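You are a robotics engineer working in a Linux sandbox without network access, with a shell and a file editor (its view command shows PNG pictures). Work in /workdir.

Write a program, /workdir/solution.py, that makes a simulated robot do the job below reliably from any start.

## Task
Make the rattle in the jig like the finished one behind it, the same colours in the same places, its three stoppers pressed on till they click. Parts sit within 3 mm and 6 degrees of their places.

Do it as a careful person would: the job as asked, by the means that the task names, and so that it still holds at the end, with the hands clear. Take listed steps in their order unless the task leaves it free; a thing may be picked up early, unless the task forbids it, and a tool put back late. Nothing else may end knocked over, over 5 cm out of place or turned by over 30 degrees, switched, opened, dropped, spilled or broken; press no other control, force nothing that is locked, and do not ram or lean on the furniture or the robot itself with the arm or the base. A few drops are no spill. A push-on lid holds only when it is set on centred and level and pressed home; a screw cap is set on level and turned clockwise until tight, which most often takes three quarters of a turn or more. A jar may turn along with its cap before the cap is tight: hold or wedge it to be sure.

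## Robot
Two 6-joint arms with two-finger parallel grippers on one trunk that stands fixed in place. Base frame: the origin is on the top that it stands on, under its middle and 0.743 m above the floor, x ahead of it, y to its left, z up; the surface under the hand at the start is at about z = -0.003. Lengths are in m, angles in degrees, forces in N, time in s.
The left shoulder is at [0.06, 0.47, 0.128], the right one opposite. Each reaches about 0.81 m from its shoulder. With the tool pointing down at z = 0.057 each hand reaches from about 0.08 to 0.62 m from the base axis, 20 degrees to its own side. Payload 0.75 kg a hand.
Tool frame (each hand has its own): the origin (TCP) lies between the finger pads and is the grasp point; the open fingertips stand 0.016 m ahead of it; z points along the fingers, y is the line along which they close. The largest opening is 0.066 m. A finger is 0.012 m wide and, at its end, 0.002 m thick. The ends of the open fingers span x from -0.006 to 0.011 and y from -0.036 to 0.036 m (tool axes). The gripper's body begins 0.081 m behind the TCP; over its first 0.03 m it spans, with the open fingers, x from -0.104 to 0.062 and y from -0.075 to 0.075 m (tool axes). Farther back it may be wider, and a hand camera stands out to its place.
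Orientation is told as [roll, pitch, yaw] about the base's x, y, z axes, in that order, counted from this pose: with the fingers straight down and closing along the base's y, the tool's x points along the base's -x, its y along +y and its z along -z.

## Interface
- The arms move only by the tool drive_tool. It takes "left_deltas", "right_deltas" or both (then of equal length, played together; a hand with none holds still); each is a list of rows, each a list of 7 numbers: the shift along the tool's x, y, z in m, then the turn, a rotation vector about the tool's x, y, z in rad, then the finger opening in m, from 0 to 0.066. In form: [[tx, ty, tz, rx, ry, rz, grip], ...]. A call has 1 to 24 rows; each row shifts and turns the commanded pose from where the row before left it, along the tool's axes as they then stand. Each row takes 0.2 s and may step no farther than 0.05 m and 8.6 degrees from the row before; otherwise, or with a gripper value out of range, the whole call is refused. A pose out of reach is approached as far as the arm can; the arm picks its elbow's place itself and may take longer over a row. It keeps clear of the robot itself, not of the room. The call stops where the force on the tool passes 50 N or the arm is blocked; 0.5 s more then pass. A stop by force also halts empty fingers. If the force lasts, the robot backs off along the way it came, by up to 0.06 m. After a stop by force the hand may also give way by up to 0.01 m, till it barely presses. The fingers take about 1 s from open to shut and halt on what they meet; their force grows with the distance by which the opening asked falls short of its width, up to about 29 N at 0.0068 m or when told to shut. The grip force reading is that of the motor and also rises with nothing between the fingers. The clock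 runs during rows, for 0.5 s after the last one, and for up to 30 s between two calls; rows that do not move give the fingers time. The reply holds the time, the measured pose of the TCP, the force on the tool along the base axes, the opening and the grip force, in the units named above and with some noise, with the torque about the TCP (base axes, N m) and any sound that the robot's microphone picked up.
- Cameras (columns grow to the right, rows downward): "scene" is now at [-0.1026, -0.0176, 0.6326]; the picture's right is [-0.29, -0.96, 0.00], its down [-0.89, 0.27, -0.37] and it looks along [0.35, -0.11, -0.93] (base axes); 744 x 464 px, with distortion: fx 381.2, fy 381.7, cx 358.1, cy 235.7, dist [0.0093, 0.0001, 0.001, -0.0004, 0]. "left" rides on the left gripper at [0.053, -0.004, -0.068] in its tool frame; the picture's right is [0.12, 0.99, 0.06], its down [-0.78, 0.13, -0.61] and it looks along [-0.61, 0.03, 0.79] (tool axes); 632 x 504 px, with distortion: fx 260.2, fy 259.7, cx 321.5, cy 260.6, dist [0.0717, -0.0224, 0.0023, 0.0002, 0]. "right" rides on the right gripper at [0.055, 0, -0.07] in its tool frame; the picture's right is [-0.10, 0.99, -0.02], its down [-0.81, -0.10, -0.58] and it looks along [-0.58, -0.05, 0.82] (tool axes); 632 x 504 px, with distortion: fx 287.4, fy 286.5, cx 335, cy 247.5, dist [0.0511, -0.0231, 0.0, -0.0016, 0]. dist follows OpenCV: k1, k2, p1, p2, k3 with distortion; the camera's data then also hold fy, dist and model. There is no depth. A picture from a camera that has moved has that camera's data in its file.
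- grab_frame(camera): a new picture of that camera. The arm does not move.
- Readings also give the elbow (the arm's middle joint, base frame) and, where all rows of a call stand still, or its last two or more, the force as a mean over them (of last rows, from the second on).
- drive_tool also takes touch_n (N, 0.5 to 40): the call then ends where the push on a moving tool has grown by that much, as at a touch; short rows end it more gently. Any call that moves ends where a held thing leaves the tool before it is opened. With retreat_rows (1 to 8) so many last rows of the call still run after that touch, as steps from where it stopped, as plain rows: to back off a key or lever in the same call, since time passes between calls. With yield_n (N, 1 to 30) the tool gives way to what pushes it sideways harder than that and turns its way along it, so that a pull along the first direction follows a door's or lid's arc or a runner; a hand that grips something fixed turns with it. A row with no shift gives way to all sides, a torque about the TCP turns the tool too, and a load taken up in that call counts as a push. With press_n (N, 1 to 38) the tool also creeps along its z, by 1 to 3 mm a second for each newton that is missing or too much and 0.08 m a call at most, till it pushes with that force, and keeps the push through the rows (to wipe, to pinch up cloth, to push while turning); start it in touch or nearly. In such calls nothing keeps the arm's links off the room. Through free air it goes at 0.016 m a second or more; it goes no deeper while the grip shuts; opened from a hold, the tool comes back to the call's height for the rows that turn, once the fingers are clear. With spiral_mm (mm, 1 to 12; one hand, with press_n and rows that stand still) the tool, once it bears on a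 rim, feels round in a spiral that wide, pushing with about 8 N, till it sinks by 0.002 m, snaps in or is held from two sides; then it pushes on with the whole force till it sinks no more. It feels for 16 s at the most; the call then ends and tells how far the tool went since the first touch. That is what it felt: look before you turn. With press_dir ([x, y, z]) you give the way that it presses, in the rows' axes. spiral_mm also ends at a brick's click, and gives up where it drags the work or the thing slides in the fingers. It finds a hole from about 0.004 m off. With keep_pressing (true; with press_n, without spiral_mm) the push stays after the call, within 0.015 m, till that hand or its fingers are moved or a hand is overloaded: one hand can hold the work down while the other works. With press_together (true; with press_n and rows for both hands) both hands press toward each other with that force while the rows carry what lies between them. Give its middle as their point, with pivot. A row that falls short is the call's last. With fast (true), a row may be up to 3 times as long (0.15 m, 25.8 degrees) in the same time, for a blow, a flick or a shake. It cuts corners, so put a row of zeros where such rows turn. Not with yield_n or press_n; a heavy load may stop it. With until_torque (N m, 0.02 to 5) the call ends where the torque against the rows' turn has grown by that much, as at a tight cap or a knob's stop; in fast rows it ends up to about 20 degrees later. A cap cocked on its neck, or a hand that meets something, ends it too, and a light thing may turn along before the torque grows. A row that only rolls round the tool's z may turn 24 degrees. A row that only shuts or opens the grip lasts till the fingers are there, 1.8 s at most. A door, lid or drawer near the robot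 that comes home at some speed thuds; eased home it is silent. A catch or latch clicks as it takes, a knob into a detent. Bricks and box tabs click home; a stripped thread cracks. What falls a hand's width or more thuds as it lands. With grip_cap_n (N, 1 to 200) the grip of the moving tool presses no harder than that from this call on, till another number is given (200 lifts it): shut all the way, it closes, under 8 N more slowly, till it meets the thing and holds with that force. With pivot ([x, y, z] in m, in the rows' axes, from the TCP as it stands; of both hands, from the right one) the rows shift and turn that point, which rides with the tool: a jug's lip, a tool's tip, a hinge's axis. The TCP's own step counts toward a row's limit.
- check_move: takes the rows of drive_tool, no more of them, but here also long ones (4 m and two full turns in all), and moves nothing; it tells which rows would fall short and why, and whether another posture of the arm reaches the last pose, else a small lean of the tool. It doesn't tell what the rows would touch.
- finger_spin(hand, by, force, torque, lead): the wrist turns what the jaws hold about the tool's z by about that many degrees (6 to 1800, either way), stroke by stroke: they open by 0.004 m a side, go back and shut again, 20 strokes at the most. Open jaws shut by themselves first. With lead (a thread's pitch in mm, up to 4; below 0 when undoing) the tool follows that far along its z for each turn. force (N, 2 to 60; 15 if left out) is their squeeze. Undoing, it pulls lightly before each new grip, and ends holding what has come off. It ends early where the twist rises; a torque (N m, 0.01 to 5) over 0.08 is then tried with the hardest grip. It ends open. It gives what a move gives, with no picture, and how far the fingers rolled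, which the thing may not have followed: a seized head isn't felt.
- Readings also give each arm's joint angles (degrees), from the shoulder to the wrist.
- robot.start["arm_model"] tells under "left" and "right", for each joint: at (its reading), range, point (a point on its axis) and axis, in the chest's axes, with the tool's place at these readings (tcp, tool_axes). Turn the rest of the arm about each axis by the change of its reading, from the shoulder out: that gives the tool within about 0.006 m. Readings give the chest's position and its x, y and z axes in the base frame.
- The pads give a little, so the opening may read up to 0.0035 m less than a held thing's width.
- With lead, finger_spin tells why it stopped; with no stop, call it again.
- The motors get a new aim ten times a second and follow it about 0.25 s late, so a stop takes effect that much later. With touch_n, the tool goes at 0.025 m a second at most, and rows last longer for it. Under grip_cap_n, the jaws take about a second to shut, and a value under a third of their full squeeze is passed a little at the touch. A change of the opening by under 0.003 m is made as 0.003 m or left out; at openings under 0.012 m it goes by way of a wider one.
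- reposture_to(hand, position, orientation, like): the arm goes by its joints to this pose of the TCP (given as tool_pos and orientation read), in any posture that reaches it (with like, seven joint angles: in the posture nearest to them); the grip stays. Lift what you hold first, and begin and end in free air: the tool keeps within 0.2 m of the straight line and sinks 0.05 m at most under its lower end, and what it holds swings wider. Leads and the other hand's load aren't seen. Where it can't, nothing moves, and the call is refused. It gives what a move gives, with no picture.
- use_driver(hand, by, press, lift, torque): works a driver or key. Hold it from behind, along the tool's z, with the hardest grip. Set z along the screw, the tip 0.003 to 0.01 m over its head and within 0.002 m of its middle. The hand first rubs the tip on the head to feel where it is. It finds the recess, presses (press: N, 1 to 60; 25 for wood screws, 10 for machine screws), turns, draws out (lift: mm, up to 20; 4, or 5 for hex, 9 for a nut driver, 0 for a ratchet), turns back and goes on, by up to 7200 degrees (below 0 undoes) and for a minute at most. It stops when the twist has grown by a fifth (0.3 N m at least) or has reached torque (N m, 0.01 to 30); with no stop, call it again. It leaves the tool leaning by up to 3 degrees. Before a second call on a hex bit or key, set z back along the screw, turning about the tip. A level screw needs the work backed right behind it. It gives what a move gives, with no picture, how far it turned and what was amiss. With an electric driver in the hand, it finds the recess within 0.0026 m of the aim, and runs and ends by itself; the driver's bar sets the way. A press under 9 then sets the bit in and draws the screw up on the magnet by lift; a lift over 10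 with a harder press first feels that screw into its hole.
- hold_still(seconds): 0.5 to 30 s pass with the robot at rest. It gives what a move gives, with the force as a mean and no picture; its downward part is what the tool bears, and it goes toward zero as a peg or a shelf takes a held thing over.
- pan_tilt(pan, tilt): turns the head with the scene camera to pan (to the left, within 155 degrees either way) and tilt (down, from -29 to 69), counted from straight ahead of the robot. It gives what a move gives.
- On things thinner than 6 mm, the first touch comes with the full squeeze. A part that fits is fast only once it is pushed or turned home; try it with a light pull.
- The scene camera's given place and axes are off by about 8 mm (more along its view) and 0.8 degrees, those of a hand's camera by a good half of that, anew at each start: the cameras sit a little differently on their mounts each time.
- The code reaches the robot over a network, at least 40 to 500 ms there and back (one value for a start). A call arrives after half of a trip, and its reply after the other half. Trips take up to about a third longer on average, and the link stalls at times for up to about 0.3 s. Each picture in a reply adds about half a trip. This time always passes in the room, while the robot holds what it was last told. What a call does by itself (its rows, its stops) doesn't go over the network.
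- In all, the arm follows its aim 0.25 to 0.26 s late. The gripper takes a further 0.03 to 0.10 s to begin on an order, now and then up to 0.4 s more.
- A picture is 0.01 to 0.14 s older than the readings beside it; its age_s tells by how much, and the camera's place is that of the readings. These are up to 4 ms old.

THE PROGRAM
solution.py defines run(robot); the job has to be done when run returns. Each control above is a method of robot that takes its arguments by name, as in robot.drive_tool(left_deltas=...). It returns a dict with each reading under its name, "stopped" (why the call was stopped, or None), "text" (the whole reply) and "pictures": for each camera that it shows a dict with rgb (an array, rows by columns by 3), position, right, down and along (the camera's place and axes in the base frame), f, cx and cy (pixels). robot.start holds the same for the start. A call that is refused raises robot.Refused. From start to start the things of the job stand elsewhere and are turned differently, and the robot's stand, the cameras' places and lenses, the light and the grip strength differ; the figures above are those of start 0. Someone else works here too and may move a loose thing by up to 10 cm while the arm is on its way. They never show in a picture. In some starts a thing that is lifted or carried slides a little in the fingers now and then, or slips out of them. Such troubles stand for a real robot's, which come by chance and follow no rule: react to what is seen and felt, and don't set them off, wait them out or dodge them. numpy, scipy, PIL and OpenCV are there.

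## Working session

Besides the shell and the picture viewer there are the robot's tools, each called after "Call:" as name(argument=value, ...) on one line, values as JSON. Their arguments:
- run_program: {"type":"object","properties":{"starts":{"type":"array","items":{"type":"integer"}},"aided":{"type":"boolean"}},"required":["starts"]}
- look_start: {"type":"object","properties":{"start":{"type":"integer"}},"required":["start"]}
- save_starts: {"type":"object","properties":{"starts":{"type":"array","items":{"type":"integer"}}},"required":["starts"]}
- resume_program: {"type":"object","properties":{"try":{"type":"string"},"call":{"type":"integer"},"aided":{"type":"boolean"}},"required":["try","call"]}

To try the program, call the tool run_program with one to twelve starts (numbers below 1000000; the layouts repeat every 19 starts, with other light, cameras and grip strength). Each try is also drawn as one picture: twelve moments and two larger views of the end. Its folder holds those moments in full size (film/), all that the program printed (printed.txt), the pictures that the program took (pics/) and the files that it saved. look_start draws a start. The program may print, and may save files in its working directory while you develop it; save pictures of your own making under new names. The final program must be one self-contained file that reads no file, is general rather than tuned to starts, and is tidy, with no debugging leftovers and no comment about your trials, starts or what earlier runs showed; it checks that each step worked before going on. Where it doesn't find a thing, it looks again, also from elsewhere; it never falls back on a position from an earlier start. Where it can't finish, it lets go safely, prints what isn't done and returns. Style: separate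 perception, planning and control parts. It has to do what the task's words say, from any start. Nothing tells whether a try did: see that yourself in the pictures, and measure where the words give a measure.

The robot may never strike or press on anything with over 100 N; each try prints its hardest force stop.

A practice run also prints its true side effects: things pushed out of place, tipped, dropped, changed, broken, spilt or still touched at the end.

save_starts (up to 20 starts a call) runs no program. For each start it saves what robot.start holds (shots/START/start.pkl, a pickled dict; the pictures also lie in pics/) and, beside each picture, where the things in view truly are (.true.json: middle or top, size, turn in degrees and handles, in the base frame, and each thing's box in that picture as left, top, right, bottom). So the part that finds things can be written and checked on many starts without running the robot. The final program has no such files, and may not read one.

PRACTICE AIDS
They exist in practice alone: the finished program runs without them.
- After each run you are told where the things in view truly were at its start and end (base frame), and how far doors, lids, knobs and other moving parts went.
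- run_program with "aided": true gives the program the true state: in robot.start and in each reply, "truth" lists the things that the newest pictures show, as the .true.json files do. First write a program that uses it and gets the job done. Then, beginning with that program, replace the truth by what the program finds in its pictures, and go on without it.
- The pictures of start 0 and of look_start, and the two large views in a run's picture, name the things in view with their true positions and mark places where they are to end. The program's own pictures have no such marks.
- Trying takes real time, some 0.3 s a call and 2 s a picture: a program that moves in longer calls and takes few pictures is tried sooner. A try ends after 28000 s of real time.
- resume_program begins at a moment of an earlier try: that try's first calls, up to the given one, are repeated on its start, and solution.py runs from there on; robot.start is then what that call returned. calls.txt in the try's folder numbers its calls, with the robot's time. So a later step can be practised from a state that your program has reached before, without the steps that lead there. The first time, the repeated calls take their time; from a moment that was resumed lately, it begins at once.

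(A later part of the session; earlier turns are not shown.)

```bash
cd /workdir && cat src/40_planning* src/36_bench*
```

```text
# ======================================================================================
# Planning
# ======================================================================================

TIP = (TIP_FRONT + TIP_BACK) / 2
PAD = TIP - 4.5 * MM * UP  # where the middle of a held part lies in the tool's frame
FINGER_POINTS = np.array([[x, y, 16 - up] for up in (0, 3, 6, 9, 13, 18, 24, 32, 42)
                          for x in np.linspace(-3 - 0.16 * up, 8 + 0.27 * up, 4) for y in (0, 2 + 0.27 * up)]) * MM
PALM_POINTS = np.vstack([[[x, y, -81] for x in np.linspace(-104, 62, 7) for y in np.linspace(-75, 75, 7)],
                         corners(np.array([[35, -30, -130], [80, 30, -66]])),
                         circle(60, -150, 8), circle(60, -220, 8)]) * MM
DRAG = 0.025  # half the stroke that turns a bottle top over
HEAD_POSES = ((0.0, 60.0), (-30.0, 66.0), (30.0, 66.0), (0.0, 50.0))  # pan and tilt in degrees
SWERVES = np.radians(sorted(np.arange(-180, 180, 7.5), key=abs))
PITCHES = np.radians([0, -8, 8, -15, 15, -22, 22, -28, 28, -34, 34, -40, 40, 45])


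def hand_pose(point, yaw, pitch=0.0, own=PAD):
    """The tool facing along yaw, its fingers swung forward by pitch, with its own point at a point."""
    rotation = turn(z=yaw) @ turn(y=-pitch) @ FINGERS_DOWN
    return frame(rotation, point - rotation @ own)


def backed_off(pose, rise):
    """The tool drawn back along its fingers till it is so much higher."""
    return shifted(pose, pose[:3, 2] * rise / pose[2, 2])


def facing(pose):
    return heading(pose[:, 1]) - 90 * DEG


def level_distances(points, obstacles):
    """The distance of each point from each obstacle as seen from above; negative inside."""
    x, y, yaw, half_x, half_y, rounding, _ = obstacles.T
    offset = (points[:, :1] - x + 1j * (points[:, 1:2] - y)) * np.exp(-1j * yaw)
    along, across = abs(offset.real) - half_x, abs(offset.imag) - half_y
    return np.hypot(np.maximum(along, 0), np.maximum(across, 0)) + np.minimum(np.maximum(along, across), 0) - rounding


@dataclass
class Grasp:
    pose: np.ndarray
    opening: float
    cost: float
    pinch: bool  # the fingertips cannot get under the rim of a bottle top
    rough: bool  # it only serves to get the part out of a tight place


class Planner:
    """Chooses poses and paths that the arms can reach and that keep clear of the things."""

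    def __init__(self, bench):
        self.bench, self.calibration = bench, bench.calibration

    def shoulder(self, side):
        return self.calibration.kinematics[side].shoulder

    def bearing(self, side, point):
        return heading(point - self.shoulder(side))

    def outward(self, side, point, angle):
        """The rotation that swings the fingers away from the shoulder."""
        return turn(*angle * np.cross(turn(z=self.bearing(side, point))[:, 0], UP))

    def reaches(self, side, pose, rise=0.0):
        kinematics = self.calibration.kinematics[side]
        wrist = apply(pose, -kinematics.links[2] * UP)
        return (length((wrist - kinematics.shoulder)[:2]) > 0.13
                and abs(wrap(facing(pose) - self.bearing(side, wrist))) < 155 * DEG
                and all(kinematics.slack(kinematics.inverse(shifted(pose, UP * up)) - self.calibration.offsets(side)) > 0
                        for up in {0.0, rise}))

    def gaps(self, pose, opening, obstacles):
        """The room around each point of the hand, less a margin that grows away from the fingertips."""
        finger = np.vstack([FINGER_POINTS, KNUCKLE]) + [0, opening / 2, 0]
        own = np.vstack([finger, finger * [1, -1, 1], PALM_POINTS])
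        points = apply(pose, own)
        room = np.maximum(level_distances(points, obstacles), points[:, 2:] - obstacles[:, 6]).min(1)
        return np.minimum(room, points[:, 2] - self.calibration.table) - 0.08 * (TIP_Z - own[:, 2])

    def free(self, side, pose):
        return self.reaches(side, pose, 0.02) and self.gaps(pose, MAX_OPENING, self.bench.obstacles()).min() > 15 * MM

    def swing(self, side, start, goal, tuck):
        """A path around the shoulder, drawn in by tuck half way."""
        shoulder = self.shoulder(side) * [1, 1, 0]
        ends, leans = [], []
        for pose in (start, goal):
            bearing = self.bearing(side, pose[:3, 3])
            ends.append([length((pose[:3, 3] - shoulder)[:2]), pose[2, 3], bearing, bearing + wrap(facing(pose) - bearing)])
            leans.append(frame(turn(z=-facing(pose)) @ pose[:3, :3]))
        steps = abs(np.subtract(*ends)) / [0.035, 0.035, 4 * DEG, 7.5 * DEG]
        path = []
        for share in np.linspace(0, 1, int(steps.max() + tuck / 0.03) + 3):
            radius, height, bearing, yaw = np.average(ends, 0, [1 - share, share])
            point = shoulder + turn(z=bearing) @ [radius - tuck * np.sin(np.pi * share), 0, height]
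            path.append(frame(turn(z=yaw) @ blend(*leans, share)[:3, :3], point))
        return path

    def hop(self, side, start, goal, opening):
        """The lowest clear path that rises, swings across and comes down on the goal, or None."""
        obstacles = self.bench.obstacles()

        def clear(pose):
            return self.reaches(side, pose) and all(
                self.gaps(shifted(pose, -20 * MM * UP), width, obstacles).min() > 0
                and self.gaps(pose, width, obstacles)[:len(FINGER_POINTS)].min() > 20 * MM for width in (0.0, opening))

        for height, tuck in itertools.product(self.calibration.table + np.arange(0.06, 0.27, 0.015), (0, 0.06, 0.14)):
            first, last = (shifted(pose, UP * max(height - pose[2, 3], 0)) for pose in (start, goal))
            path = self.swing(side, first, last, tuck)
            if all(clear(pose) for pose in path[:0:-1]):
                return path + [goal]
        return None

    def drawn_in(self, side, bearing, radius=0.2):
        return hand_pose(self.shoulder(side) + turn(z=bearing) @ [radius, 0, 0.1], bearing)

    def route(self, side, start, goal, opening):
        """A clear path, if need be by way of poses near the shoulder, or None."""
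        hubs = [self.drawn_in(side, self.bearing(side, pose[:3, 3])) for pose in (start, goal)]
        for stops in ([], hubs[:1], hubs[1:], hubs):
            legs = [self.hop(side, *ends, opening) for ends in zip([start, *stops], [*stops, goal])]
            if all(legs):
                return sum(legs, [])
        return None

    def parkings(self, side):
        inward = -np.sign(self.shoulder(side)[1])
        poses = (self.drawn_in(side, inward * bearing) for bearing in np.radians([0, 15, -15, 30, -30, 45, 60, 75, 90]))
        return (pose for pose in poses if self.free(side, pose))

    def viewpoints(self, side, point, yaw, height, behind, aside):
        """Poses with the camera so high over a point, and so far behind and beside it, facing about along yaw."""
        camera = self.calibration.brackets[side][:3, 3]
        choices = itertools.product(np.arange(-180, 180, 15) * DEG, np.arange(-16, 50, 8) * DEG, (0, 0.03, 0.07))
        for swerve, lean, rise in sorted(choices, key=lambda c: abs(c[0]) + 3 * abs(c[1]) + 20 * c[2]):
            leaning = self.outward(side, point, lean) @ turn(z=yaw + swerve)
            sight, rotation = leaning @ [behind, aside, -height - rise], leaning @ FINGERS_DOWN
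            pose = frame(rotation, point + sight * (height + rise) / min(sight[2], -0.01) - rotation @ camera)
            if self.free(side, pose):
                yield pose

    def threading_side(self):
        middle = apply(self.calibration.jig(), [PIN_X[1], 0, 0])
        return min(SIDES, key=lambda side: length(middle - self.shoulder(side)))

    def on_rest(self, point):
        return (abs(apply(invert(self.bench.rest), point) - 3 * MM * UP) < [0.02, 0.012, 0.008]).all()

    def side_for(self, point, now=None):
        """The arm that takes a part at a point: the threading one if it reaches it."""
        side = self.threading_side()
        reach = {name: length((point - self.shoulder(name))[:2]) - 0.02 * (name == now) for name in SIDES}
        near = reach[side] < (0.58 if now in (None, side) else 0.55)
        return side if near or self.on_rest(point) else min(reach, key=reach.get)

    def grip_point(self, part):
        """A part's middle; on the handle the fingers must close about the handle's middle."""
        if not self.on_rest(part.centre):
            return part.centre
        return apply(self.bench.rest, apply(invert(self.bench.rest), part.centre) * [1, 0, 1])

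    def grasps(self, side, part, yaw_now, rough):
        """The ways for one hand to take a part, the best first: across its axis and top toward the palm, unless rough."""
        point, obstacles, grasps = self.grip_point(part), self.bench.obstacles(part), []
        bearing = self.bearing(side, point)
        depths = [(min(4.5 * MM, 0.56 * part.half), False)]
        if part.shape is CAP and part.axis[2] > 0:
            depths = [(6.5 * MM, False), (part.half, True)]
        if rough:  # what seems to overlap the part must in truth be a little farther off
            overlaps = part.radius - level_distances(part.centre[None], obstacles)[0]
            obstacles[:, 5] -= np.clip(overlaps, 0, 8 * MM) * (obstacles[:, 6] > part.centre[2])
            depths = depths if part.shape is CAP else [(3 * MM, False), (-1 * MM, False)]
        ahead = heading(part.axis) if abs(part.axis[2]) < 0.98 else heading(self.bench.rest[:, 0])
        for yaw, pitch, (depth, pinch) in itertools.product(ahead + SWERVES, PITCHES, depths):
            pose = hand_pose(point, yaw, pitch, TIP - depth * UP)
            _, across, along = part.axis @ pose[:3, :3]
            if (abs(across) > 0.1 and not rough) or not self.reaches(side, pose, 0.06):
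                continue
            tilt = np.arccos(np.clip(abs(along) if part.shape is BEAD else -along, -1, 1))
            askew = np.sin(2 * np.arcsin(min(abs(across), 1)))
            awkward = 6 * askew - depth / MM if rough else 8 * tilt + tilt ** 4
            tested = shifted(pose, UP * (0 if depth > 6 * MM else 3 * MM))
            shut = self.gaps(tested, 2 * part.radius, obstacles)
            for slack in (14 * MM, 8 * MM):
                gaps = np.minimum(shut, self.gaps(tested, 2 * part.radius + slack, obstacles))
                cost = (np.exp(-gaps / (2.5 * MM)).sum() / 3 - 60 * slack + awkward + 100 * pinch
                        + 0.1 * abs(wrap(yaw - bearing)) + 0.3 * abs(wrap(yaw - yaw_now)))
                opening = 2 * (part.radius + length(point - part.centre)) + slack
                grasps += [Grasp(pose, opening, cost, pinch, rough)] * int(gaps.min() > 0)
        return sorted(grasps, key=lambda grasp: grasp.cost)

    def carries(self, side, held, point, yaw, lean, room=0.0):
        """Tool poses that hold a part with its foot at a point, facing about along yaw.

        The part is as upright as the hand's reach and the things around allow, and leans by no more
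        than is given; one that is held by its ends stays as it is. The hand keeps so much room on all sides.
        """
        righting = turn_vector(turn_between(FINGERS_DOWN @ held.axis, UP)) * (abs(held.axis[1]) < 0.5)
        obstacles = self.bench.obstacles() + [0, 0, 0, 0, 0, room, 0]
        for angle, swerve in sorted(itertools.product(np.linspace(0, lean, int(lean / (3.5 * DEG)) + 2), SWERVES),
                                    key=lambda choice: 15 * choice[0] + 3 * choice[0] ** 4 + abs(choice[1])):
            eased = turn(*unit(righting) * max(length(righting) - angle, 0))
            for rotation in (turn(z=yaw + swerve) @ eased,
                             self.outward(side, point, min(angle, 30 * DEG)) @ turn(z=yaw + swerve) @ turn(*righting)):
                pose = frame(rotation @ FINGERS_DOWN, point) @ frame(origin=-held.centre)
                pose = shifted(pose, UP * max(point[2] - apply(pose, held.points)[:, 2].min(),
                                              self.calibration.table - apply(pose, BLADE)[:, 2].min()))
                if self.reaches(side, pose, 0.025) and all(
                        self.gaps(shifted(pose, UP * 2 * MM), 2 * held.radius + slack, obstacles).min() > 0
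                        for slack in (0, 12 * MM)):
                    yield pose
                    break

    def sweep(self, shape):
        """Places to look at all over the table, those near where such parts are kept first."""
        points = plane_grid(0.52, 0.26, 0.13, 14 * MM).reshape(-1, 3)
        return apply(self.bench.ground, points[np.argsort(length(points - [-0.3 if shape is CAP else 0.3, 0, 0]))])

    def free_spots(self, side):
        """A few bare places on the table within easy reach of this arm and of the threading one, the best first."""
        points = (plane_grid(0.3, 0.6, 0.02) + [0.25, 0, self.calibration.table]).reshape(-1, 3)
        obstacles = self.bench.obstacles()
        room = level_distances(points, obstacles)
        reach = np.max([length((points - self.shoulder(name))[:, :2]) for name in (side, self.threading_side())], 0)
        away = length(points - self.bench.ground[:3, 3])
        merit = np.minimum(room - np.clip(obstacles[:, 6], 0, 0.08), 0.07).min(1) - 0.1 * abs(reach - 0.38) - 0.1 * away
        spots = [points[k] for k in np.argsort(-merit) if room[k].min() > 0.03 and 0.22 < reach[k] < 0.55 and away[k] < 0.35]
        return spots[:18:3]

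    def on_table(self, side, held):
        """Tool poses that stand a part on a free spot."""
        for lean, spot in itertools.product((30 * DEG, 130 * DEG), self.free_spots(side)):
            yield from self.carries(side, held, spot, self.bearing(side, spot), lean)

    def on_edge(self, side, held):
        """Tool poses in which the edge of an upturned bottle top would reach well under a free spot."""
        for spot in self.free_spots(side):
            yield from self.carries(side, held, spot - 11 * MM * UP, self.bearing(side, spot) + 90 * DEG, 125 * DEG, DRAG)
# ======================================================================================
# Perception: the map of the table
# ======================================================================================

SEEN_ONCE, SEEN_TWICE, JUST_HANDLED = 1, 2, 4  # added to the score of a part on the map


def name_colour(shape, colours, stopper):
    """The name of a part's colour, by samples of it; a stopper in the same light tells how bright white would be."""
    if shape is CAP:
        hues, tints = {"red": 0 * DEG, "yellow": 78 * DEG, "green": 140 * DEG}, chroma(colours)
        return min(hues, key=lambda name: abs(wrap(heading(length(tints) @ tints) - hues[name])))
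    colour, bright = np.percentile(colours, 40, 0), np.median(stopper, 0).max()
    if likeness("blue", colour) > 0.2 and colour.max() > 0.3 * bright:
        return "blue"
    return "white" if colour.min() > 0.45 * bright else "black"


class Bench:
    """What is known of the things on the table."""

    def __init__(self, calibration):
        self.calibration = calibration
        self.stand_from_jig = None
        self.boards = []
        self.parts = []  # the loose ones, and spots that may be some
        self.missing = None  # the colour of a part that is not where it should be

    @property
    def ground(self):
        """The jig's frame without its scale."""
        jig = self.calibration.jig()
        return frame(jig[:3, :3] / self.calibration.scale, jig[:3, 3])

    @property
    def stand(self):
        return self.ground @ self.stand_from_jig

    @property
    def rest(self):
        """The frame of the place on the handle where a bottle top changes hands."""
        return self.calibration.jig() @ self.calibration.stick() @ frame(origin=REST)

    def find_stand(self, view):
        """Look behind the jig for the row of three stoppers on the finished rattle."""
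        known = self.stand_from_jig is not None
        around = self.stand_from_jig if known else frame(origin=[0, 0.25, 0])
        shifts = plane_grid(*(0.03, 0.04) if known else (0.1, 0.07), 2 * MM)
        level = cv2.GaussianBlur(beyond_wood(likeness_picture(view, "orange")), (0, 0), 1.0 if view.name == "scene" else 5.0)

        def orange(pin, aside):
            point = apply(around @ ON_STAND @ seat(pin, 3), [aside, 0, 0])
            return view.sample(view.project(apply(self.ground, point + shifts)), level)

        scores = np.cbrt(np.prod([np.maximum(orange(pin, 0) - (orange(pin, 0.025) + orange(pin, -0.025)) / 2, 0)
                                  for pin in range(3)], 0))
        if scores.max() > 0.15:
            self.stand_from_jig = shifted(around, shifts.reshape(-1, 3)[scores.argmax()])
        return scores.max() > 0.15

    def read_pattern(self, view):
        """The finished rattle's colours, pin by pin from the bottom up, or None."""
        pattern = []
        for pin in range(3):
            guess = Thing("orange", self.stand @ ON_STAND @ seat(pin, 3))
            stopper = fit_thing(view, guess, 0.5 * DEG, 4 * MM, 10 * MM)
            front = heading(apply(invert(stopper.pose), view.pose[:3, 3]))
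            colours = []
            for shape, height in zip(LAYERS, SEATS - SEATS[3] - [0, 3 * MM, 0, 0]):
                points = [turn(z=front + angle) @ [0.95 * shape.radius, 0, height] for angle in np.linspace(-1.1, 1.1, 21)]
                pixels = view.project(apply(stopper.pose, points))
                if stopper.score < 0.5 or view.shows(pixels).mean() < 0.6:
                    return None
                colours.append(view.sample(pixels[view.shows(pixels)]))
            pattern.append((*(name_colour(LAYERS[k], colours[k], colours[3]) for k in range(3)), "orange"))
        return tuple(pattern)

    def open_table(self, view):
        """A copy of a view in which the stand above its foot, the robot's feet and the mounted parts are hidden."""
        feet = ROBOT[:5] + np.array([[1, 1, 0], [-1, -1, 0]]) * 9 * MM
        stand = np.maximum(STAND, [-np.inf, -np.inf, 30 * MM])
        bodies = [apply(self.stand, corners(box)) for box in stand] + [corners(box) for box in feet]
        return view.without(bodies + stack_bodies(self.calibration.jig(), self.calibration.filled), 1)

    def find_boards(self, view):
        jig = self.calibration.jig()
        view, self.boards = self.open_table(view).without([apply(jig, corners(PLATE))], 0), []
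        for _ in range(2):
            score, pose = match_from_above(view, BOARD[None], [1], jig, 0.55, np.arange(0, 180, 4) * DEG)
            if score > 0.65:
                self.boards.append(fit_thing(view, Thing("wood", pose), [1e-4, 1e-4, 3 * DEG], [0.01, 0.01, 1e-4], 4 * MM))
                view.hide(self.boards[-1].points, 0)
        return len(self.boards) == 2

    def spot_parts(self, view):
        """Take the likeliest spots of each colour in a head camera's view for the loose parts."""
        view = self.open_table(view)
        plane = frame(origin=[0.2, 0, self.calibration.table + 14 * MM])
        self.parts = [Thing(colour, frame(np.eye(3) * self.calibration.scale, point), min(score, 1.0))
                      for colour in LOOKS[:7] for score, point in find_spots(view, colour, plane, (0.45, 0.68))[:4]]

    def examine(self, views, point):
        """Bring the map up to date around a point by two views from near by; gives the parts seen in both."""
        views = [self.open_table(view) for view in views]
        for number, board in enumerate(self.boards):
            if length(board.centre - point) < 0.16:
                found = fit_thing(views[0], board, [1e-4, 1e-4, 3 * DEG], [0.01, 0.01, 2 * MM], 20 * MM)
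                self.boards[number] = found if found.score > 0.6 else board
        plane = frame(origin=[*point[:2], self.calibration.table + 14 * MM])
        seen = []
        for look, (first, second) in itertools.product(LOOKS, (views, views[::-1])):
            colour = look.split()[-1]
            for score, spot in find_spots(first, look, plane, (0.15, 0.15))[:4]:
                known = [part.score for part in seen if part.colour == colour and length((part.centre - spot)[:2]) < 12 * MM]
                if max(known, default=0) > SEEN_TWICE + 0.88 * (look == colour) or score < 0.12:
                    continue
                part = locate_part(first, look, spot, self.calibration.scale, colour == self.missing)
                if part is not None:
                    again = fit_thing(second, part, np.radians([1.5, 1.5, 10]), 0.7 * MM, 12 * MM)
                    sureness = recognised(second, again)
                    again.score, part.score = SEEN_TWICE + (part.score + sureness) / 2, SEEN_ONCE + part.score
                    seen.append(replace(again if sureness else part, colour=colour))
        unseen = [part for part in self.parts if length(part.centre - point) > 0.1 or not any(
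            view.shows(view.project(part.centre + circle(part.radius + 5 * MM))).all() for view in views)]
        self.parts = []
        for part in sorted(seen, key=lambda part: -part.score) + unseen:
            if all(length(part.centre - other.centre) > 13 * MM for other in self.parts):
                self.parts.append(part)
        return [part for part in self.parts if part in seen and part.score > SEEN_TWICE]

    def obstacles(self, spare=None):
        """All that stands on the table, but for one part, as rows of x, y, yaw, half sizes, rounding and top.

        A doubtful spot on the jig is taken for a piece of the jig.
        """
        def block(pose, box):
            middle, half = apply(pose, box.mean(0)), length(pose[:3, 0]) * (box[1] - box[0]) / 2
            return [*middle[:2], heading(pose[:, 0]), *half[:2], 0, middle[2] + half[2]]

        def post(point, radius, height):
            return [*point[:2], 0, 0, 0, radius, point[2] + height]

        jig = self.calibration.jig()
        rows = [block(np.eye(4), box) for box in ROBOT] + [block(jig, box) for box in JIG_BOXES]
        rows += [post(arm.shoulder, 0.075, 0.17) for arm in self.calibration.kinematics.values()]
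        rows += [block(self.stand, box) for box in (*STAND, BEYOND_STAND)]
        rows += [post(body.mean(0), np.ptp(body[:, 0]) / 2, np.ptp(body[:, 2]) / 2)
                 for body in stack_bodies(jig, self.calibration.filled)]
        for board in self.boards:
            rows += [block(board.pose, BOARD)] + [post(peg, 2 * MM, 6 * MM) for peg in apply(board.pose, BOARD_PEGS)]
        rows += [post(part.centre, part.radius, part.half) for part in self.parts if part is not spare
                 and (part.score > SEEN_TWICE or (abs(apply(invert(jig), part.centre)) > PLATE[1])[:2].any())]
        return np.array(rows)
```

```bash
cd /workdir && cat dev/th.py dev/th2.py dev/ed.py dev/dbg.py dev/faults.py dev/er.py
```

```text
# descents per thread
import sys,re,glob,collections
C=collections.defaultdict(list)
for r in sys.argv[1:]:
  for d in sorted(glob.glob(f'/workdir/runs/{int(r):03d}_start*')):
    try: L=open(d+'/log.txt').read()
    except: continue
    for seg in L.split('>thread')[1:]:
        seg=re.split(r'>let_go|!! ',seg); ok=seg[0]
        aims=re.findall(r'aim-pose \[(.*?)\]',ok); col=re.search(r'held <(\w+)',ok); n=re.search(r'#(\d+)',ok)
        if not col: continue
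        k={'orange':'stopper','red':'cap','green':'cap','yellow':'cap'}.get(col.group(1),'bead')
        C[k].append(len(aims)//2)
        if len(aims)>3: print(d.split('/')[-1],n.group(1),col.group(1),'pin',ok.split()[0],[re.sub(' +',' ',a.strip()) for a in aims[1:]][:6])
for k,v in C.items(): print(k,collections.Counter(v))
# error budget of threading, in hand frame (fwd, left)
import sys,re,glob,collections,numpy as np
np.set_printoptions(precision=2,suppress=True,linewidth=200)
C=collections.defaultdict(list); f=lambda s:np.array(s.split(),float)
for r in sys.argv[1:]:
  for d in sorted(glob.glob(f'/workdir/runs/{int(r):03d}_start*')):
    try: L=open(d+'/log.txt').read()
    except: continue
    for seg in L.split('>thread')[1:]:
        ok=re.split(r'>let_go|!! ',seg)[0]
        parts=re.split(r'aim-pose \[(.*?)\]',ok); col=re.search(r'held <(\w+)',ok)
        if not col or len(parts)<7: continue
        k={'orange':'stopper','red':'cap','green':'cap','yellow':'cap'}.get(col.group(1),'bead')
        yaw=np.radians(float(re.search(r'go -> .*?\]y(-?\d+)',ok).group(1))); R=np.array([[np.cos(yaw),np.sin(yaw),0],[-np.sin(yaw),np.cos(yaw),0],[0,0,1]])
        ms=re.findall(r'miss \[(.*?)\]',parts[4]); a2=f(parts[3])
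        before=f(ms[-2]) if len(ms)>1 else -a2-[0,0,3]
        held=re.findall(r'held <\w+ \[(.*?)\] ax\[(.*?)\]',ok)
        row=np.r_[len(parts)==7,R@a2,R@before,R@f(ms[-1]),R@f(parts[5]),f(held[1][0])[[0,2]],f(held[1][1])[:2],(f(held[2][0])-f(held[1][0]))[[0,2]],(f(held[2][1])-f(held[1][1]))[0]]
        C[k].append(row)
        if not row[0]: print(d[-11:],k,row[1:].round(1))
print('cols: aim2(3) before(3) endmiss(3) aim3(3) heldxz ax(2) dheld(3)')
for k,v in C.items():
    v=np.array(v); v=v[v[:,0]==1][:,1:]; print(k,len(v),'\n mean',v.mean(0),'\n std ',v.std(0))
def sub(f,a,b):
    import glob
    p=glob.glob(f'/workdir/src/{f}*')[0]; s=open(p).read(); assert s.count(a)==1,(f,a,s.count(a)); open(p,'w').write(s.replace(a,b))
def between(f,a,b,new):
    """replace from the start of a up to the start of b (None: end of file)"""
    import glob
    p=glob.glob(f'/workdir/src/{f}*')[0]; s=open(p).read(); assert s.count(a)==1,(f,a,s.count(a)); i=s.index(a); j=len(s) if b is None else s.index(b,i+1); open(p,'w').write(s[:i]+new+s[j:])
# ---------------------------------------------------------------- debug hooks (never in the final file)
import pickle, time, traceback, copy, sys
np.set_printoptions(linewidth=220, suppress=True, precision=1)
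_ERR = []; _LOG = []; _REC = []; _N = [0]; _TRUTH = {}
def log(*a): _LOG.append(' '.join(str(x) for x in a))
def _short(a):
    if isinstance(a, Thing): return f'<{a.colour} {a.centre*1e3} ax{a.axis*57.3} q{a.score:.2f}>'
    if isinstance(a, Grasp): return f'<grasp {_short(a.pose)} w{a.opening*1e3:.0f} c{a.cost:.1f}>'
    if isinstance(a, View): return f'view{a.n}'
    if isinstance(a, np.ndarray) and a.shape == (4, 4): return f'{a[:3,3]*1e3}y{facing(a)*57.3:.0f}t{a[:2,2]*57.3}'
    if isinstance(a, np.ndarray): return str(a*1e3) if a.size < 7 else 'arr'
    if isinstance(a, float): return f'{a:.4g}'
    if isinstance(a, (list, tuple)): return '[' + ' '.join(_short(x) for x in a[:8]) + ']'
    return str(a)[:60] if isinstance(a, (str, int, bool, type(None), np.bool_)) else ''
class _Spy:
    def __init__(s, r): s.r = r; s.start = r.start; s.Refused = r.Refused
    def __getattr__(s, name):
        def call(**kw):
            _N[0] += 1
            rep = getattr(s.r, name)(**kw)
            known = ('left_', 'right_', 'chest', 'head', 'clock', 'stopped', 'text', 'pictures', 'truth', 'taken', 'left joints', 'right joints')
            extra = {k: v for k, v in rep.items() if not k.startswith(known)}
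            if name == 'drive_tool':
                for side in SIDES:
                    if side + '_deltas' in kw:
                        log(f'    #{_N[0]} t{rep["clock"]:.0f} {side[0]} n{len(kw[side+"_deltas"])}', np.array(rep[side+'_tool_pos'])*1e3, rep[side+'_orientation'], 'F', rep[side+'_ft_force'],
                            f'w{kw[side+"_deltas"][-1][6]*1e3:.1f}>{rep[side+"_opening"]*1e3:.1f}/{rep[side+"_finger_force"]}', {k: v for k, v in kw.items() if 'deltas' not in k} or '', rep['stopped'] or '', extra or '')
                if 'press_n' in kw: log('      TEXT', [l for l in rep['text'].split('\n') if not l.startswith(known)])
            elif extra: log('    extra', extra)
            for t in rep.get('truth') or []: _TRUTH.setdefault(_N[0], []).append(t)
            return rep
        return call
_vi = View.__init__
def _vinit(s, *a): _vi(s, *a); s.n = _N[0]
View.__init__ = _vinit
def _lite(v):
    if isinstance(v, list): return [_lite(x) for x in v]
    if not isinstance(v, View): return (v.colour, v.pose.copy(), v.score, v.spread) if isinstance(v, Thing) else v
    d = {k: x for k, x in v.__dict__.items() if k not in ('rgb', 'cache', 'hidden')}; d['hidden'] = cv2.imencode('.png', v.hidden)[1]; return d
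_DEPTH = []; _SNAP = []
def _plain(x):
    if isinstance(x, Thing): return ('THING', x.colour, x.pose.copy(), x.score, x.spread.copy())
    if isinstance(x, (list, tuple)): return type(x)(map(_plain, x))
    return copy.deepcopy(x)
def _unplain(x):
    if isinstance(x, tuple) and len(x) == 5 and isinstance(x[0], str) and x[0] == 'THING': return Thing(*x[1:])
    if isinstance(x, (list, tuple)): return type(x)(map(_unplain, x))
    return x
def _objs(j): return [j, j.calibration, j.bench, j.arms['left'], j.arms['right']]
def _snap(j, name, args):
    skip = ('robot', 'calibration', 'bench', 'planner', 'arms', 'arm', 'kinematics')
    _SNAP.append(dict(n=_N[0], name=name, args=_plain(args), side=j.arm.side, state=[{k: _plain(v) for k, v in o.__dict__.items() if k not in skip} for o in _objs(j)]))
def _restore(j, snap):
    for o, d in zip(_objs(j), snap['state']): o.__dict__.update({k: _unplain(v) for k, v in d.items()})
    j.arm = j.arms[snap['side']]; _N[0] = snap['n']
    args = list(_unplain(snap['args']))
    return [min(j.bench.parts, key=lambda p: length(p.centre - a.centre)) if isinstance(a, Thing) else a for a in args]
def _trace(owner, name, quiet_in=(), rec=False, enter=False):
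    f = owner[name] if isinstance(owner, dict) else getattr(owner, name, None)
    if f is None: return
    def g(*a, **k):
        quiet = any(q in _DEPTH for q in quiet_in)
        if enter and name in ('mount', 'pick', 'thread', 'set_down', 'press_home', 'recover', 'find', 'pass_on', 'finish', 'turn_over'): _snap(a[0], name, a[1:])
        if enter: log(' ' * len(_DEPTH) + f'>{name}', *map(_short, a))
        pre = copy.deepcopy({q: x for q, x in a[0].__dict__.items() if q != 'kinematics'}) if rec and isinstance(a[0], Calibration) else None
        args = [_lite(x) for x in a[pre is not None:]] if rec else None
        _DEPTH.append(name); t = time.process_time()
        try: r = f(*a, **k)
        except Exception as e:
            if not getattr(e, 'told', 0): log('!!', name, repr(e)); e.told = 1; _ERR.append(f'{_N[0]}{name}')
            raise
        finally: _DEPTH.pop()
        if rec and not quiet: _REC.append(dict(name=name, ctx=list(_DEPTH), args=args, pre=pre, out=_lite(r), q=_LASTFIT[0]))
        if name == 'check_held': log('      held', _short(a[0].held))
        if name == 'aim': log('      aim-pose', (r - a[0].arm.pose)[:3, 3] * 1e3)
        if not quiet and not (name == 'locate_part' and r is None) and (not enter or r is not None): log(' ' * len(_DEPTH) + f'{name}', *([] if enter else map(_short, a[:3 if name != 'fit_thing' else 2])), '->', _short(r), _LASTFIT[0] if rec else '', f'{time.process_time()-t:.1f}s')
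        return r
    if isinstance(owner, dict): owner[name] = g
    else: setattr(owner, name, g)
_LASTFIT = [None]; _fo = fit_outline
def fit_outline(*a):
    f = _fo(*a); _LASTFIT[0] = f'{f.matched}/{f.tried}' + (f' wob{f.values[35:44]*np.r_[[57.3]*3,[1e3]*5,57.3]} tab{f.values[32]*1e3:.1f} s{f.values[34]:.3f}' if len(f.values) > 40 else f' sw{f.values[6]:.2f}'); return f
_trace(globals(), 'fit_thing', ('locate_part',), True); _trace(globals(), 'locate_part', (), True)
for _n in ('learn_from_jig', 'learn_from_fingers'): _trace(Calibration, _n, (), True)
for _n in ('find_stand', 'read_pattern', 'find_boards'): _trace(Bench, _n)

for _n, _f in list(vars(Assembler).items()):
    if callable(_f) and _n not in ('__init__', 'work_with', 'assemble', 'park', 'insist', 'hand_view', 'follow_leads', 'straddle'): _trace(Assembler, _n, enter=True)
_af = Arm.follow
def _follow(s, path, *a, **k):
    r = _af(s, path, *a, **k); log('      miss', (s.pose - path[-1])[:3, 3] * 1e3, 'dq*10', (s.joints + s.calibration.offsets(s.side) - s.kinematics.inverse(path[-1])) * 573, 'lag', s.lag / s.PLAY); return r
Arm.follow = _follow
_st = Assembler.straddle
def _straddle(s, part, grasp):
    r = _st(s, part, grasp); log('      straddled', r.colour, (apply(invert(s.arm.pose), r.centre) - TIP) * 1e3, 'ax', r.axis @ s.arm.pose[:3, :3] * 57.3); return r
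Assembler.straddle = _straddle
_ai = Assembler.__init__; _JOB = []
def _ainit(s, r): _ai(s, r); _JOB.append(s)
Assembler.__init__ = _ainit
_run = run
def run(robot):
    try: _run(_Spy(robot))
    except BaseException: log(traceback.format_exc()); print(traceback.format_exc()[-90:])
    finally:
        open('log.txt', 'w').write('\n'.join(_LOG))
        print('calls', _N[0], 'cpu', round(time.process_time()), 'filled', _JOB[0].calibration.filled, *_ERR[:12])
        pickle.dump(dict(rec=_REC, snap=_SNAP, truth=_TRUTH, start={k: v for k, v in robot.start.items() if k != 'pictures'}), open('rec.pkl', 'wb'))
# development only: let go of some parts in mid carry
_go = Assembler.go; _FAULT = {}
def _faulty_go(self, poses, width=None):
    if not _FAULT:
        rng = np.random.default_rng(int(self.robot.start["pictures"]["scene"]["rgb"].sum()) % 99991)
        _FAULT.update({CAP: rng.integers(12), BEAD: rng.integers(3), STOPPER: rng.integers(3), 'rng': rng})
    if self.held is not None:
        _FAULT[self.held.shape] -= 1
        if _FAULT[self.held.shape] == -1:
            arm = self.arm; path = self.planner.route(arm.side, arm.pose, next(iter(poses)), arm.opening)
            arm.follow(path[:1 + _FAULT['rng'].integers(len(path))])
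            arm.set_width(arm.opening + 6 * MM); arm.set_width(arm.opening - 13 * MM); _ERR.append('F' + self.held.colour)
            raise Mishap('fault')
    return _go(self, poses, width)
Assembler.go = _faulty_go
# one line per run: mounts and errors
import sys,glob,re
for a in sys.argv[1:]:
  for d in sorted(glob.glob(f'/workdir/runs/{int(a.split(":")[0]):03d}_start{a.split(":")[1] if ":" in a else "*"}')):
    try: L=open(d+'/log.txt').read().split('\n')
    except OSError: continue
    n=0; out=[]; cur=''; shown=''
    for l in L:
        m=re.match(r'\s+#(\d+)',l) or re.search(r'view(\d+)',l)
        if m: n=max(n,int(m.group(1)))
        m=re.match(r'>(mount|press_home)\s+(\w+)\s*(\d?)',l)
        if m: cur=(m.group(2)[:3]+m.group(3)) if m.group(1)=='mount' else 'press'+m.group(2)
        e=None
        if l.startswith('!!'): e=l.split()[1]+('(stop)' if 'stopped' in l else '')
        elif 'seated -> False' in l: e='unseated'
        elif 'press_home -> False' in l: e='noclick'
        elif '>survey' in l and n>60: e='survey'
        elif re.search(r'(calibrate|read_pattern|and_stand) -> False',l): e=l.split()[0]
        if e:
            if cur!=shown: out.append(f'[{cur}]'); shown=cur
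            out.append(f'{n}{e}')
    print(d.split('/')[-1],n,*out[:40])
```

```bash
cd /workdir && cat src/20_things* src/32_jig*
```

```text
# ======================================================================================
# The shapes of things
# ======================================================================================

# The jig's frame: x from the handle to the far pin, y toward the finished rattle, z from the
# table. The jig, the boards and the parts share one scale factor, which is measured.
PIN_X = np.array([-21.0, 44.0, 109.0]) * MM
PIN_RADIUS = 2.0 * MM
PIN_TOP = 63.2 * MM
PADDLE_TOP = 22.0 * MM
PLATE = np.array([[-158, -44.6, 0], [158, 44.6, 10.1]]) * MM
RAILS = np.array([[[-35.4, -35.7, 10.1], [123.5, -22.7, 18.9]], [[-35.4, 22.7, 10.1], [123.5, 35.7, 18.9]],
                  [[135, -21.8, 10.1], [147.4, 21.8, 18.9]], [[-148.2, -21.8, 10.1], [-135, 21.8, 18.9]]]) * MM
STICK = np.array([[[-44.5, -22.7, 10.1], [135, 22.7, 22]], [[-135, -13, 10.1], [-44.5, 13, 22]]]) * MM
PINS = np.array([[[x - PIN_RADIUS, -PIN_RADIUS, PADDLE_TOP], [x + PIN_RADIUS, PIN_RADIUS, PIN_TOP]]
                 for x in PIN_X])
REST = np.array([-66 * MM, 0, PADDLE_TOP])  # a bottle top that lies here overhangs the handle on both sides
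SCREWS = np.array([[x, y, 11.0] for x in (-145.6, 145.6) for y in (-35.0, 35.0)]) * MM
SCREW_RADIUS = 3.7 * MM
BOARD = np.array([[-90, -60, 0], [90, 60, 12]]) * MM
BOARD_PEGS = np.array([[x, y, 12] for x in (-60, 0, 60) for y in (-30, 30)]) * MM


class Shape:
    """A convex body around its origin; ring is the radius of a white ring on its top."""

    def __init__(self, name, points, ring=None):
        self.name, self.points, self.ring = name, points, ring
        self.radius, self.half = points[:, 0].max(), points[:, 2].max()


def lathed(*rings):
    return np.vstack([circle(radius * MM, height * MM) for radius, height in rings])


CAP = Shape("bottle top", lathed((15.4, -3.25), (13.3, 3.25)), ring=9.85 * MM)
BEAD = Shape("bead", lathed((7.1, -8), (8.6, -4), (8.6, 4), (7.1, 8)))
STOPPER = Shape("stopper", lathed((7.9, -8), (8, 4.6), (5, 8)))
SHAPES = {"red": CAP, "yellow": CAP, "green": CAP, "white": BEAD, "black": BEAD, "blue": BEAD,
          "orange": STOPPER, "sunlit orange": STOPPER, "shaded white": BEAD, "wood": Shape("board", corners(BOARD))}
LOOKS = list(SHAPES)[:8]  # how loose parts may look; the last word is the colour
PIN = lathed((2.0, 22.0), (2.0, 60.7), (0.8, 63.2))
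LAYERS = (CAP, BEAD, CAP, STOPPER)
SEATS = np.array([25.25, 36.5, 42.1, 62.8]) * MM  # the heights of the layers' middles

# The finished rattle leans back on its stand; the stand's frame lies on the table under it.
STAND = np.array([[[-172, -46, 0], [172, 66, 92]], [[-162, -28, 0], [162, 72, 156]]]) * MM
BEYOND_STAND = np.array([[-2000, 200, 0], [2000, 2000, 2000]]) * MM  # the hands keep out of it
ON_STAND = frame(turn(x=-20 * DEG), [0, 0, 109 * MM]) @ frame(origin=[0, 0, -40.5 * MM])


@dataclass(eq=False)
class Thing:
    """A part or a board. Its pose holds the scale, and its z runs from foot to top."""

    colour: str
    pose: np.ndarray
    score: float = 0.0
    spread: np.ndarray = field(default_factory=lambda: np.zeros((3, 3)))  # the covariance of its place

    @property
    def shape(self):
        return SHAPES[self.colour]

    @property
    def centre(self):
        return self.pose[:3, 3]

    @property
    def axis(self):
        return unit(self.pose[:3, 2])

    @property
    def radius(self):
        return self.shape.radius * length(self.pose[:3, 0])

    @property
    def half(self):
        return self.shape.half * length(self.pose[:3, 0])

    @property
    def points(self):
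        return apply(self.pose, self.shape.points)

    def seen_in(self, pose):
        """The same thing in another frame, in which the present one has this pose."""
        return Thing(self.colour, pose @ self.pose, self.score, pose[:3, :3] @ self.spread @ pose[:3, :3].T)


# A finger in the tool's frame, with y counted outward from its gripping face.
MAX_OPENING = 0.066
TIP_Z = 16.0 * MM
TIP_FRONT = np.array([7.8 * MM, 0.0, TIP_Z])
TIP_BACK = np.array([-2.3 * MM, 0.0, TIP_Z])
TIP_OUTER = TIP_FRONT + [0.0, 1.4 * MM, 0.0]
BACK_EDGE = np.array([-0.159, 0.0, -1.0])
OUTER_EDGE = np.array([0.266, 0.260, -1.0])
BLADE = np.array([TIP_FRONT, TIP_BACK, TIP_OUTER, TIP_BACK + 0.085 * BACK_EDGE,
                  TIP_OUTER + 0.075 * OUTER_EDGE])
KNUCKLE = corners(np.array([[-10, 4, -62], [22, 36, -26]]) * MM)

# The robot's fixed parts, in the base frame: the arms' plates and housings, and the head's post.
ROBOT = np.array([[[-205, 360, 0], [170, 580, 12]], [[-190, 395, 0], [135, 545, 110]],
                  [[-205, -580, 0], [170, -360, 12]], [[-190, -545, 0], [135, -395, 110]],
                  [[-52, -52, 0], [52, 52, 50]], [[-110, -32, 0], [34, 32, 400]]]) * MM
# ======================================================================================
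# Perception: the jig, the boards and the calibration of arms and cameras
# ======================================================================================

JIG_BOXES = np.concatenate([[PLATE], RAILS, STICK, PINS])
JIG_WARMTH = np.array([0] + [1] * 6 + [0] * 3 + [-1])  # the last entry is the table
FIRST_PIN, SCREW = 7, -2


def first_hit(boxes, eye, points):
    """The box that each ray from the eye meets first (-1: none), and at what share of its way."""
    shares = (boxes - eye) / (points - eye + 1e-12)[:, None, None]
    enter, leave = shares.min(2).max(-1), shares.max(2).min(-1)
    enter = np.where((enter < leave) & (enter > 0), enter, np.inf)
    return np.where(np.isfinite(enter.min(1)), enter.argmin(1), -1), enter.min(1)


def seat(pin, layer):
    """The pose of a part on the stick."""
    return frame(origin=[PIN_X[pin], 0, SEATS[layer]])


def stack_bodies(pose, filled):
    """The parts on a stick that holds so many on each pin, as convex bodies."""
    return [apply(pose @ seat(pin, layer), LAYERS[layer].points * 1.08)
            for pin, count in enumerate(filled) for layer in range(count)]


def jig_outline(eye, focal, filled):
    """The points of the jig's outline seen from the eye: tangents, outward ways, owners, signs."""
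    pieces = []
    for owner, box in enumerate(JIG_BOXES[:5]):
        for axis, side, level in itertools.product((0, 1), repeat=3):
            along = np.arange(box[0, axis] + 2 * MM, box[1, axis] - MM, 4 * MM)
            points = np.tile([box[side, 0], box[side, 1], box[level, 2]], (len(along), 1))
            points[:, axis] = along
            pieces.append((points, np.eye(3)[axis], np.eye(3)[1 - axis] * (2 * side - 1) + UP * (2 * level - 1), owner))
    for number, x in enumerate(PIN_X):
        loop = silhouette(PIN + [x, 0, 0], eye, 50)
        bare = loop[:, 2] > np.r_[PADDLE_TOP, SEATS + [shape.half for shape in LAYERS]][filled[number]] + 3 * MM
        pieces.append((loop[bare], unit(np.roll(loop, 1, 0) - np.roll(loop, -1, 0))[bare],
                       (loop - loop.mean(0))[bare], FIRST_PIN + number))
    ring = circle(1.0, count=10)
    pieces += [(screw + SCREW_RADIUS * ring, np.cross(UP, ring), ring, SCREW) for screw in SCREWS]
    points, tangents, outward = (np.vstack([np.broadcast_to(piece[k], piece[0].shape) for piece in pieces])
                                 for k in range(3))
    owners = np.concatenate([np.full(len(piece[0]), piece[3]) for piece in pieces])

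    across = unit(np.cross(tangents, points - eye))
    outward = across * np.sign((across * outward).sum(1))[:, None]
    pixel = outward * length(points - eye)[:, None] / focal
    inside, beside, outside = (first_hit(JIG_BOXES, eye, points + k * pixel)[0] for k in (-1.5, 0.5, 3))
    signs = np.sign(JIG_WARMTH[inside] - JIG_WARMTH[outside])
    clean = (inside == owners) & (signs != 0) & (JIG_WARMTH[beside] == JIG_WARMTH[outside])
    seen = np.where(owners == SCREW, first_hit(JIG_BOXES, eye, points)[1] > 0.99, clean | (owners >= FIRST_PIN))
    seen &= (length(pixel) < 1.1 * MM) | ((owners >= 0) & (owners < FIRST_PIN))
    return points[seen], tangents[seen], outward[seen], owners[seen], signs[seen]


def relief(boxes, levels, step):
    """A grid of points on top of some boxes and on the table around them, and how warm each should look."""
    points = plane_grid(*abs(boxes[..., :2]).max((0, 1)) + 0.016, step)
    pattern = np.full(points.shape[:2], -0.7, np.float32)
    for box, level in zip(boxes, levels):
        covered = ((points >= box[0]) & (points <= box[1]))[..., :2].all(-1)
        pattern[covered], points[covered, 2] = level, box[1, 2]
    return points, cv2.GaussianBlur(pattern, (0, 0), 0.8)


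def match_from_above(view, boxes, levels, around, span, turns):
    """Find a flat pattern of warm and cool boxes near a pose: how well it matches, and its pose."""
    step = 4 * MM
    points, pattern = relief(boxes, levels, step)
    warm = cv2.GaussianBlur(warmth(view.rgb), (0, 0), 0.8)
    warm[view.hidden > 0] = np.percentile(warm, 30)
    grid = plane_grid(*points[-1, -1, :2] + span, step, boxes[0, 1, 2])
    best = (-1.0, around)
    for angle in turns:
        pose = around @ frame(turn(z=angle))
        scores = cv2.matchTemplate(view.sample(view.project(apply(pose, grid)), warm), pattern, cv2.TM_CCOEFF_NORMED)
        _, score, _, place = cv2.minMaxLoc(scores)
        if score > best[0]:
            offset = (np.array(place) - (np.array(scores.shape[::-1]) - 1) / 2) * step
            best = (score, pose @ frame(origin=[*offset, 0]))
    return best


class Calibration:
    """A Gaussian estimate of the joints' offsets, the cameras' mounts and the jig's pose and scale."""

    JOINTS = {"left": slice(0, 6), "right": slice(6, 12)}
    MOUNT = {"left": slice(12, 18), "right": slice(18, 24), "scene": slice(24, 30)}
    JIG = slice(30, 35)
    WOBBLE = slice(35, 41)  # what the model leaves unexplained in one picture
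    PLAY = slice(41, 44)  # the stick's shift and turn between the rails

    def __init__(self, kinematics, brackets):
        self.kinematics, self.brackets = kinematics, brackets
        joints = np.radians([2.5, 0.7, 0.7, 5.0, 2.5, 3.5])
        mount = [0.8 * DEG] * 3 + [3 * MM, 3 * MM, 6 * MM]
        head = [0.8 * DEG] * 3 + [6 * MM, 6 * MM, 12 * MM]
        self.state = np.r_[np.zeros(30), 0.3, 0.0, -4 * MM, 0.0, 1.0]
        self.covariance = np.diag(np.r_[joints, joints, mount, mount, head, 0.3, 0.3, 5 * MM, 1.0, 0.05] ** 2)
        self.play = np.zeros(3)
        self.filled = [0, 0, 0]  # how many parts are on each pin

    @property
    def scale(self):
        return self.state[34]

    @property
    def table(self):
        return self.state[32]

    def offsets(self, side):
        return self.state[self.JOINTS[side]]

    def jig(self, values=None):
        """The jig's frame, with its scale."""
        x, y, z, yaw, scale = (self.state if values is None else values)[self.JIG]
        return frame(turn(z=yaw) * scale, [x, y, z])

    def stick(self, play=None):
        """The stick's frame within the jig's."""
        x, y, angle = self.play if play is None else play
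        return frame(turn(z=angle), [x, y - angle * PIN_X[1], 0])

    def mount(self, name, values):
        return self.brackets.get(name, np.eye(4)) @ twist(values[self.MOUNT[name]])

    def carrier(self, view, values):
        """The true pose of the tool or the head that carries a camera."""
        if view.name == "scene":
            return view.nominal
        return self.kinematics[view.name].forward(view.joints + values[self.JOINTS[view.name]])

    def place(self, view):
        """Give a view the best known poses of its camera and its tool."""
        if view.name != "scene":
            view.joints = self.kinematics[view.name].inverse(view.nominal @ invert(self.brackets[view.name]))
        view.tool = self.carrier(view, self.state)
        view.pose = view.tool @ self.mount(view.name, self.state)

    def learn_from_fingers(self, views):
        """Correct a hand camera's mount by the open fingers' outline, which alone stays sharp in the views' mean."""
        view = views[0].without([])
        view.rgb, opening = np.mean([one.rgb for one in views], 0), np.mean([one.opening for one in views])
        edges = [(TIP_FRONT, TIP_BACK - TIP_FRONT, [0, -1, 1], 10), (TIP_BACK, 0.04 * BACK_EDGE, [-1, -1, 0], 20),
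                 (TIP_OUTER, 0.018 * OUTER_EDGE, [1, 0, 1], 16)]
        finger = np.concatenate([[(start + [0, opening / 2, 0] + share * way, way, out)
                                  for share in np.linspace(0.12, 0.88, count)] for start, way, out, count in edges])
        points, tangents, outward = np.concatenate([finger, finger * [1, -1, 1]]).transpose(1, 0, 2)

        def to_pixels(values, some):
            return view.pixels(apply(invert(self.mount(view.name, values)), some))

        def measure(values, reach):
            found, drop = find_edges(view, to_pixels(values, points), normals, reach, lambda c: -brightness(c))
            return len(points), lambda v: ((to_pixels(v, points) - found) * normals).sum(1)[drop > 0.1]

        normals = outward_normals(lambda some: to_pixels(self.state, some), points, tangents, outward)
        fit = fit_outline(measure, self.state, self.state, self.covariance, (14, 7, 4, 3))
        if fit.quality > 0.75:
            self.state, self.covariance = fit.values, fit.covariance
        return fit.quality > 0.75

    def learn_from_jig(self, view, rough=None, needed=0.6):
        """Fit the jig's edges, from a rough state if one is given; gives the stick's frame if enough of them are met."""
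        wobble = [0.15 * DEG] * 3 + [0.5 * MM] * 3 if view.name != "scene" else [0.2 * DEG] * 3 + [3 * MM] * 3
        mean = np.r_[self.state, np.zeros(6), self.play]
        covariance = block_diag(self.covariance, np.diag(np.r_[wobble, 0.4 * MM, 0.4 * MM, 0.2 * DEG] ** 2))

        def seen_from_camera(values):
            camera = self.carrier(view, values) @ twist(values[self.WOBBLE]) @ self.mount(view.name, values)
            return invert(camera) @ self.jig(values)

        def measure(values, reach):
            pose = seen_from_camera(values)
            outline = jig_outline(invert(pose)[:3, 3], view.focal[0], self.filled)
            pixels = view.pixels(apply(pose, outline[0]))
            uncovered = view.without(stack_bodies(view.pose @ pose, self.filled)).shows(pixels)
            shown = np.where(outline[3] >= FIRST_PIN, view.shows(pixels), uncovered)
            if shown.sum() < 40:
                return 0, None
            points, tangents, outward, owners, signs = (column[shown] for column in outline)
            normals = outward_normals(lambda some: view.pixels(apply(pose, some)), points, tangents, outward)
            pins, screws = (owners >= FIRST_PIN)[:, None], (owners == SCREW)[:, None]

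            def to_pixels(v):
                moved = np.where(pins, apply(self.stick(v[self.PLAY]), points), points)
                return view.pixels(apply(seen_from_camera(v), moved))

            def inwardness(colours):
                return np.select([pins, screws], [-length(chroma(colours)) - 0.3 * glare(colours), 0.4 * brightness(colours)],
                                 signs[:, None] * (warmth(colours) + 0.2 * glare(colours) * (owners > 0)[:, None]))

            found, drop = find_edges(view, to_pixels(values), normals, reach, inwardness, 0.15 * pins)
            return len(points), lambda v: ((to_pixels(v) - found) * normals).sum(1)[drop > 0.04]

        if rough is None:
            fit = fit_outline(measure, mean, mean, covariance, (4, 3, 2) if view.name == "scene" else (10, 6, 4, 3))
        else:
            fit = fit_outline(measure, np.r_[rough, mean[35:]], mean, covariance, (24, 16, 10, 6, 4, 3))
        if fit.quality < needed or fit.matched < 50:
            return None
        self.state, self.covariance, self.play = fit.values[:35], fit.covariance[:35, :35], fit.values[self.PLAY]
        self.place(view)
        return view.pose @ seen_from_camera(fit.values) @ self.stick()

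    def find_jig(self, view, needed):
        """Search the head camera's whole picture for the jig."""
        score, pose = match_from_above(view, JIG_BOXES[:7], JIG_WARMTH, frame(origin=[0.25, 0.0, self.table]),
                                       0.4, np.arange(0, 360, 4) * DEG)
        if score < 0.6:
            return False
        self.state[[30, 31, 33]] = *pose[:2, 3], heading(pose[:, 0])
        return self.learn_from_jig(view, None, needed) is not None

    def search_jig(self, view):
        """A likely state in which the jig's wood lies on warm pixels, found by ever finer random steps."""
        points, pattern = relief(JIG_BOXES[:7], JIG_WARMTH, 6 * MM)
        warm = cv2.GaussianBlur(warmth(view.rgb), (0, 0), 2.0)

        def to_pixels(values):
            camera = self.carrier(view, values) @ self.mount(view.name, values)
            return view.pixels(apply(invert(camera) @ self.jig(values), points.reshape(-1, 3)))

        best, dice = self.state, np.random.default_rng(0)
        for spread in np.geomspace(1.3, 0.1, 12):
            states = np.vstack([best, dice.multivariate_normal(best, spread ** 2 * self.covariance, 120)])
            pixels = np.array([to_pixels(values) for values in states])
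            seen, meant = (np.ma.array(levels, mask=~view.shows(pixels)).anom(1).filled(0)
                           for levels in np.broadcast_arrays(view.sample(pixels, warm), pattern.ravel()))
            best = states[((seen * meant).sum(1) / (length(seen) + 0.1) / (length(meant) + 3)).argmax()]
        return best

    def track_jig(self, view, needed=0.52, first=False):
        """The stick's frame in a hand's view, searched for if it is not where expected; else None."""
        stick = None if first else self.learn_from_jig(view, None, needed)
        return self.learn_from_jig(view, self.search_jig(view), needed + 0.1) if stick is None else stick


def finger_bodies(view):
    """The convex pieces of both fingers, in the base frame."""
    return [apply(view.tool, (piece + [0, view.opening / 2, 0]) * [1, way, 1])
            for piece in (BLADE, KNUCKLE) for way in (1, -1)]
```

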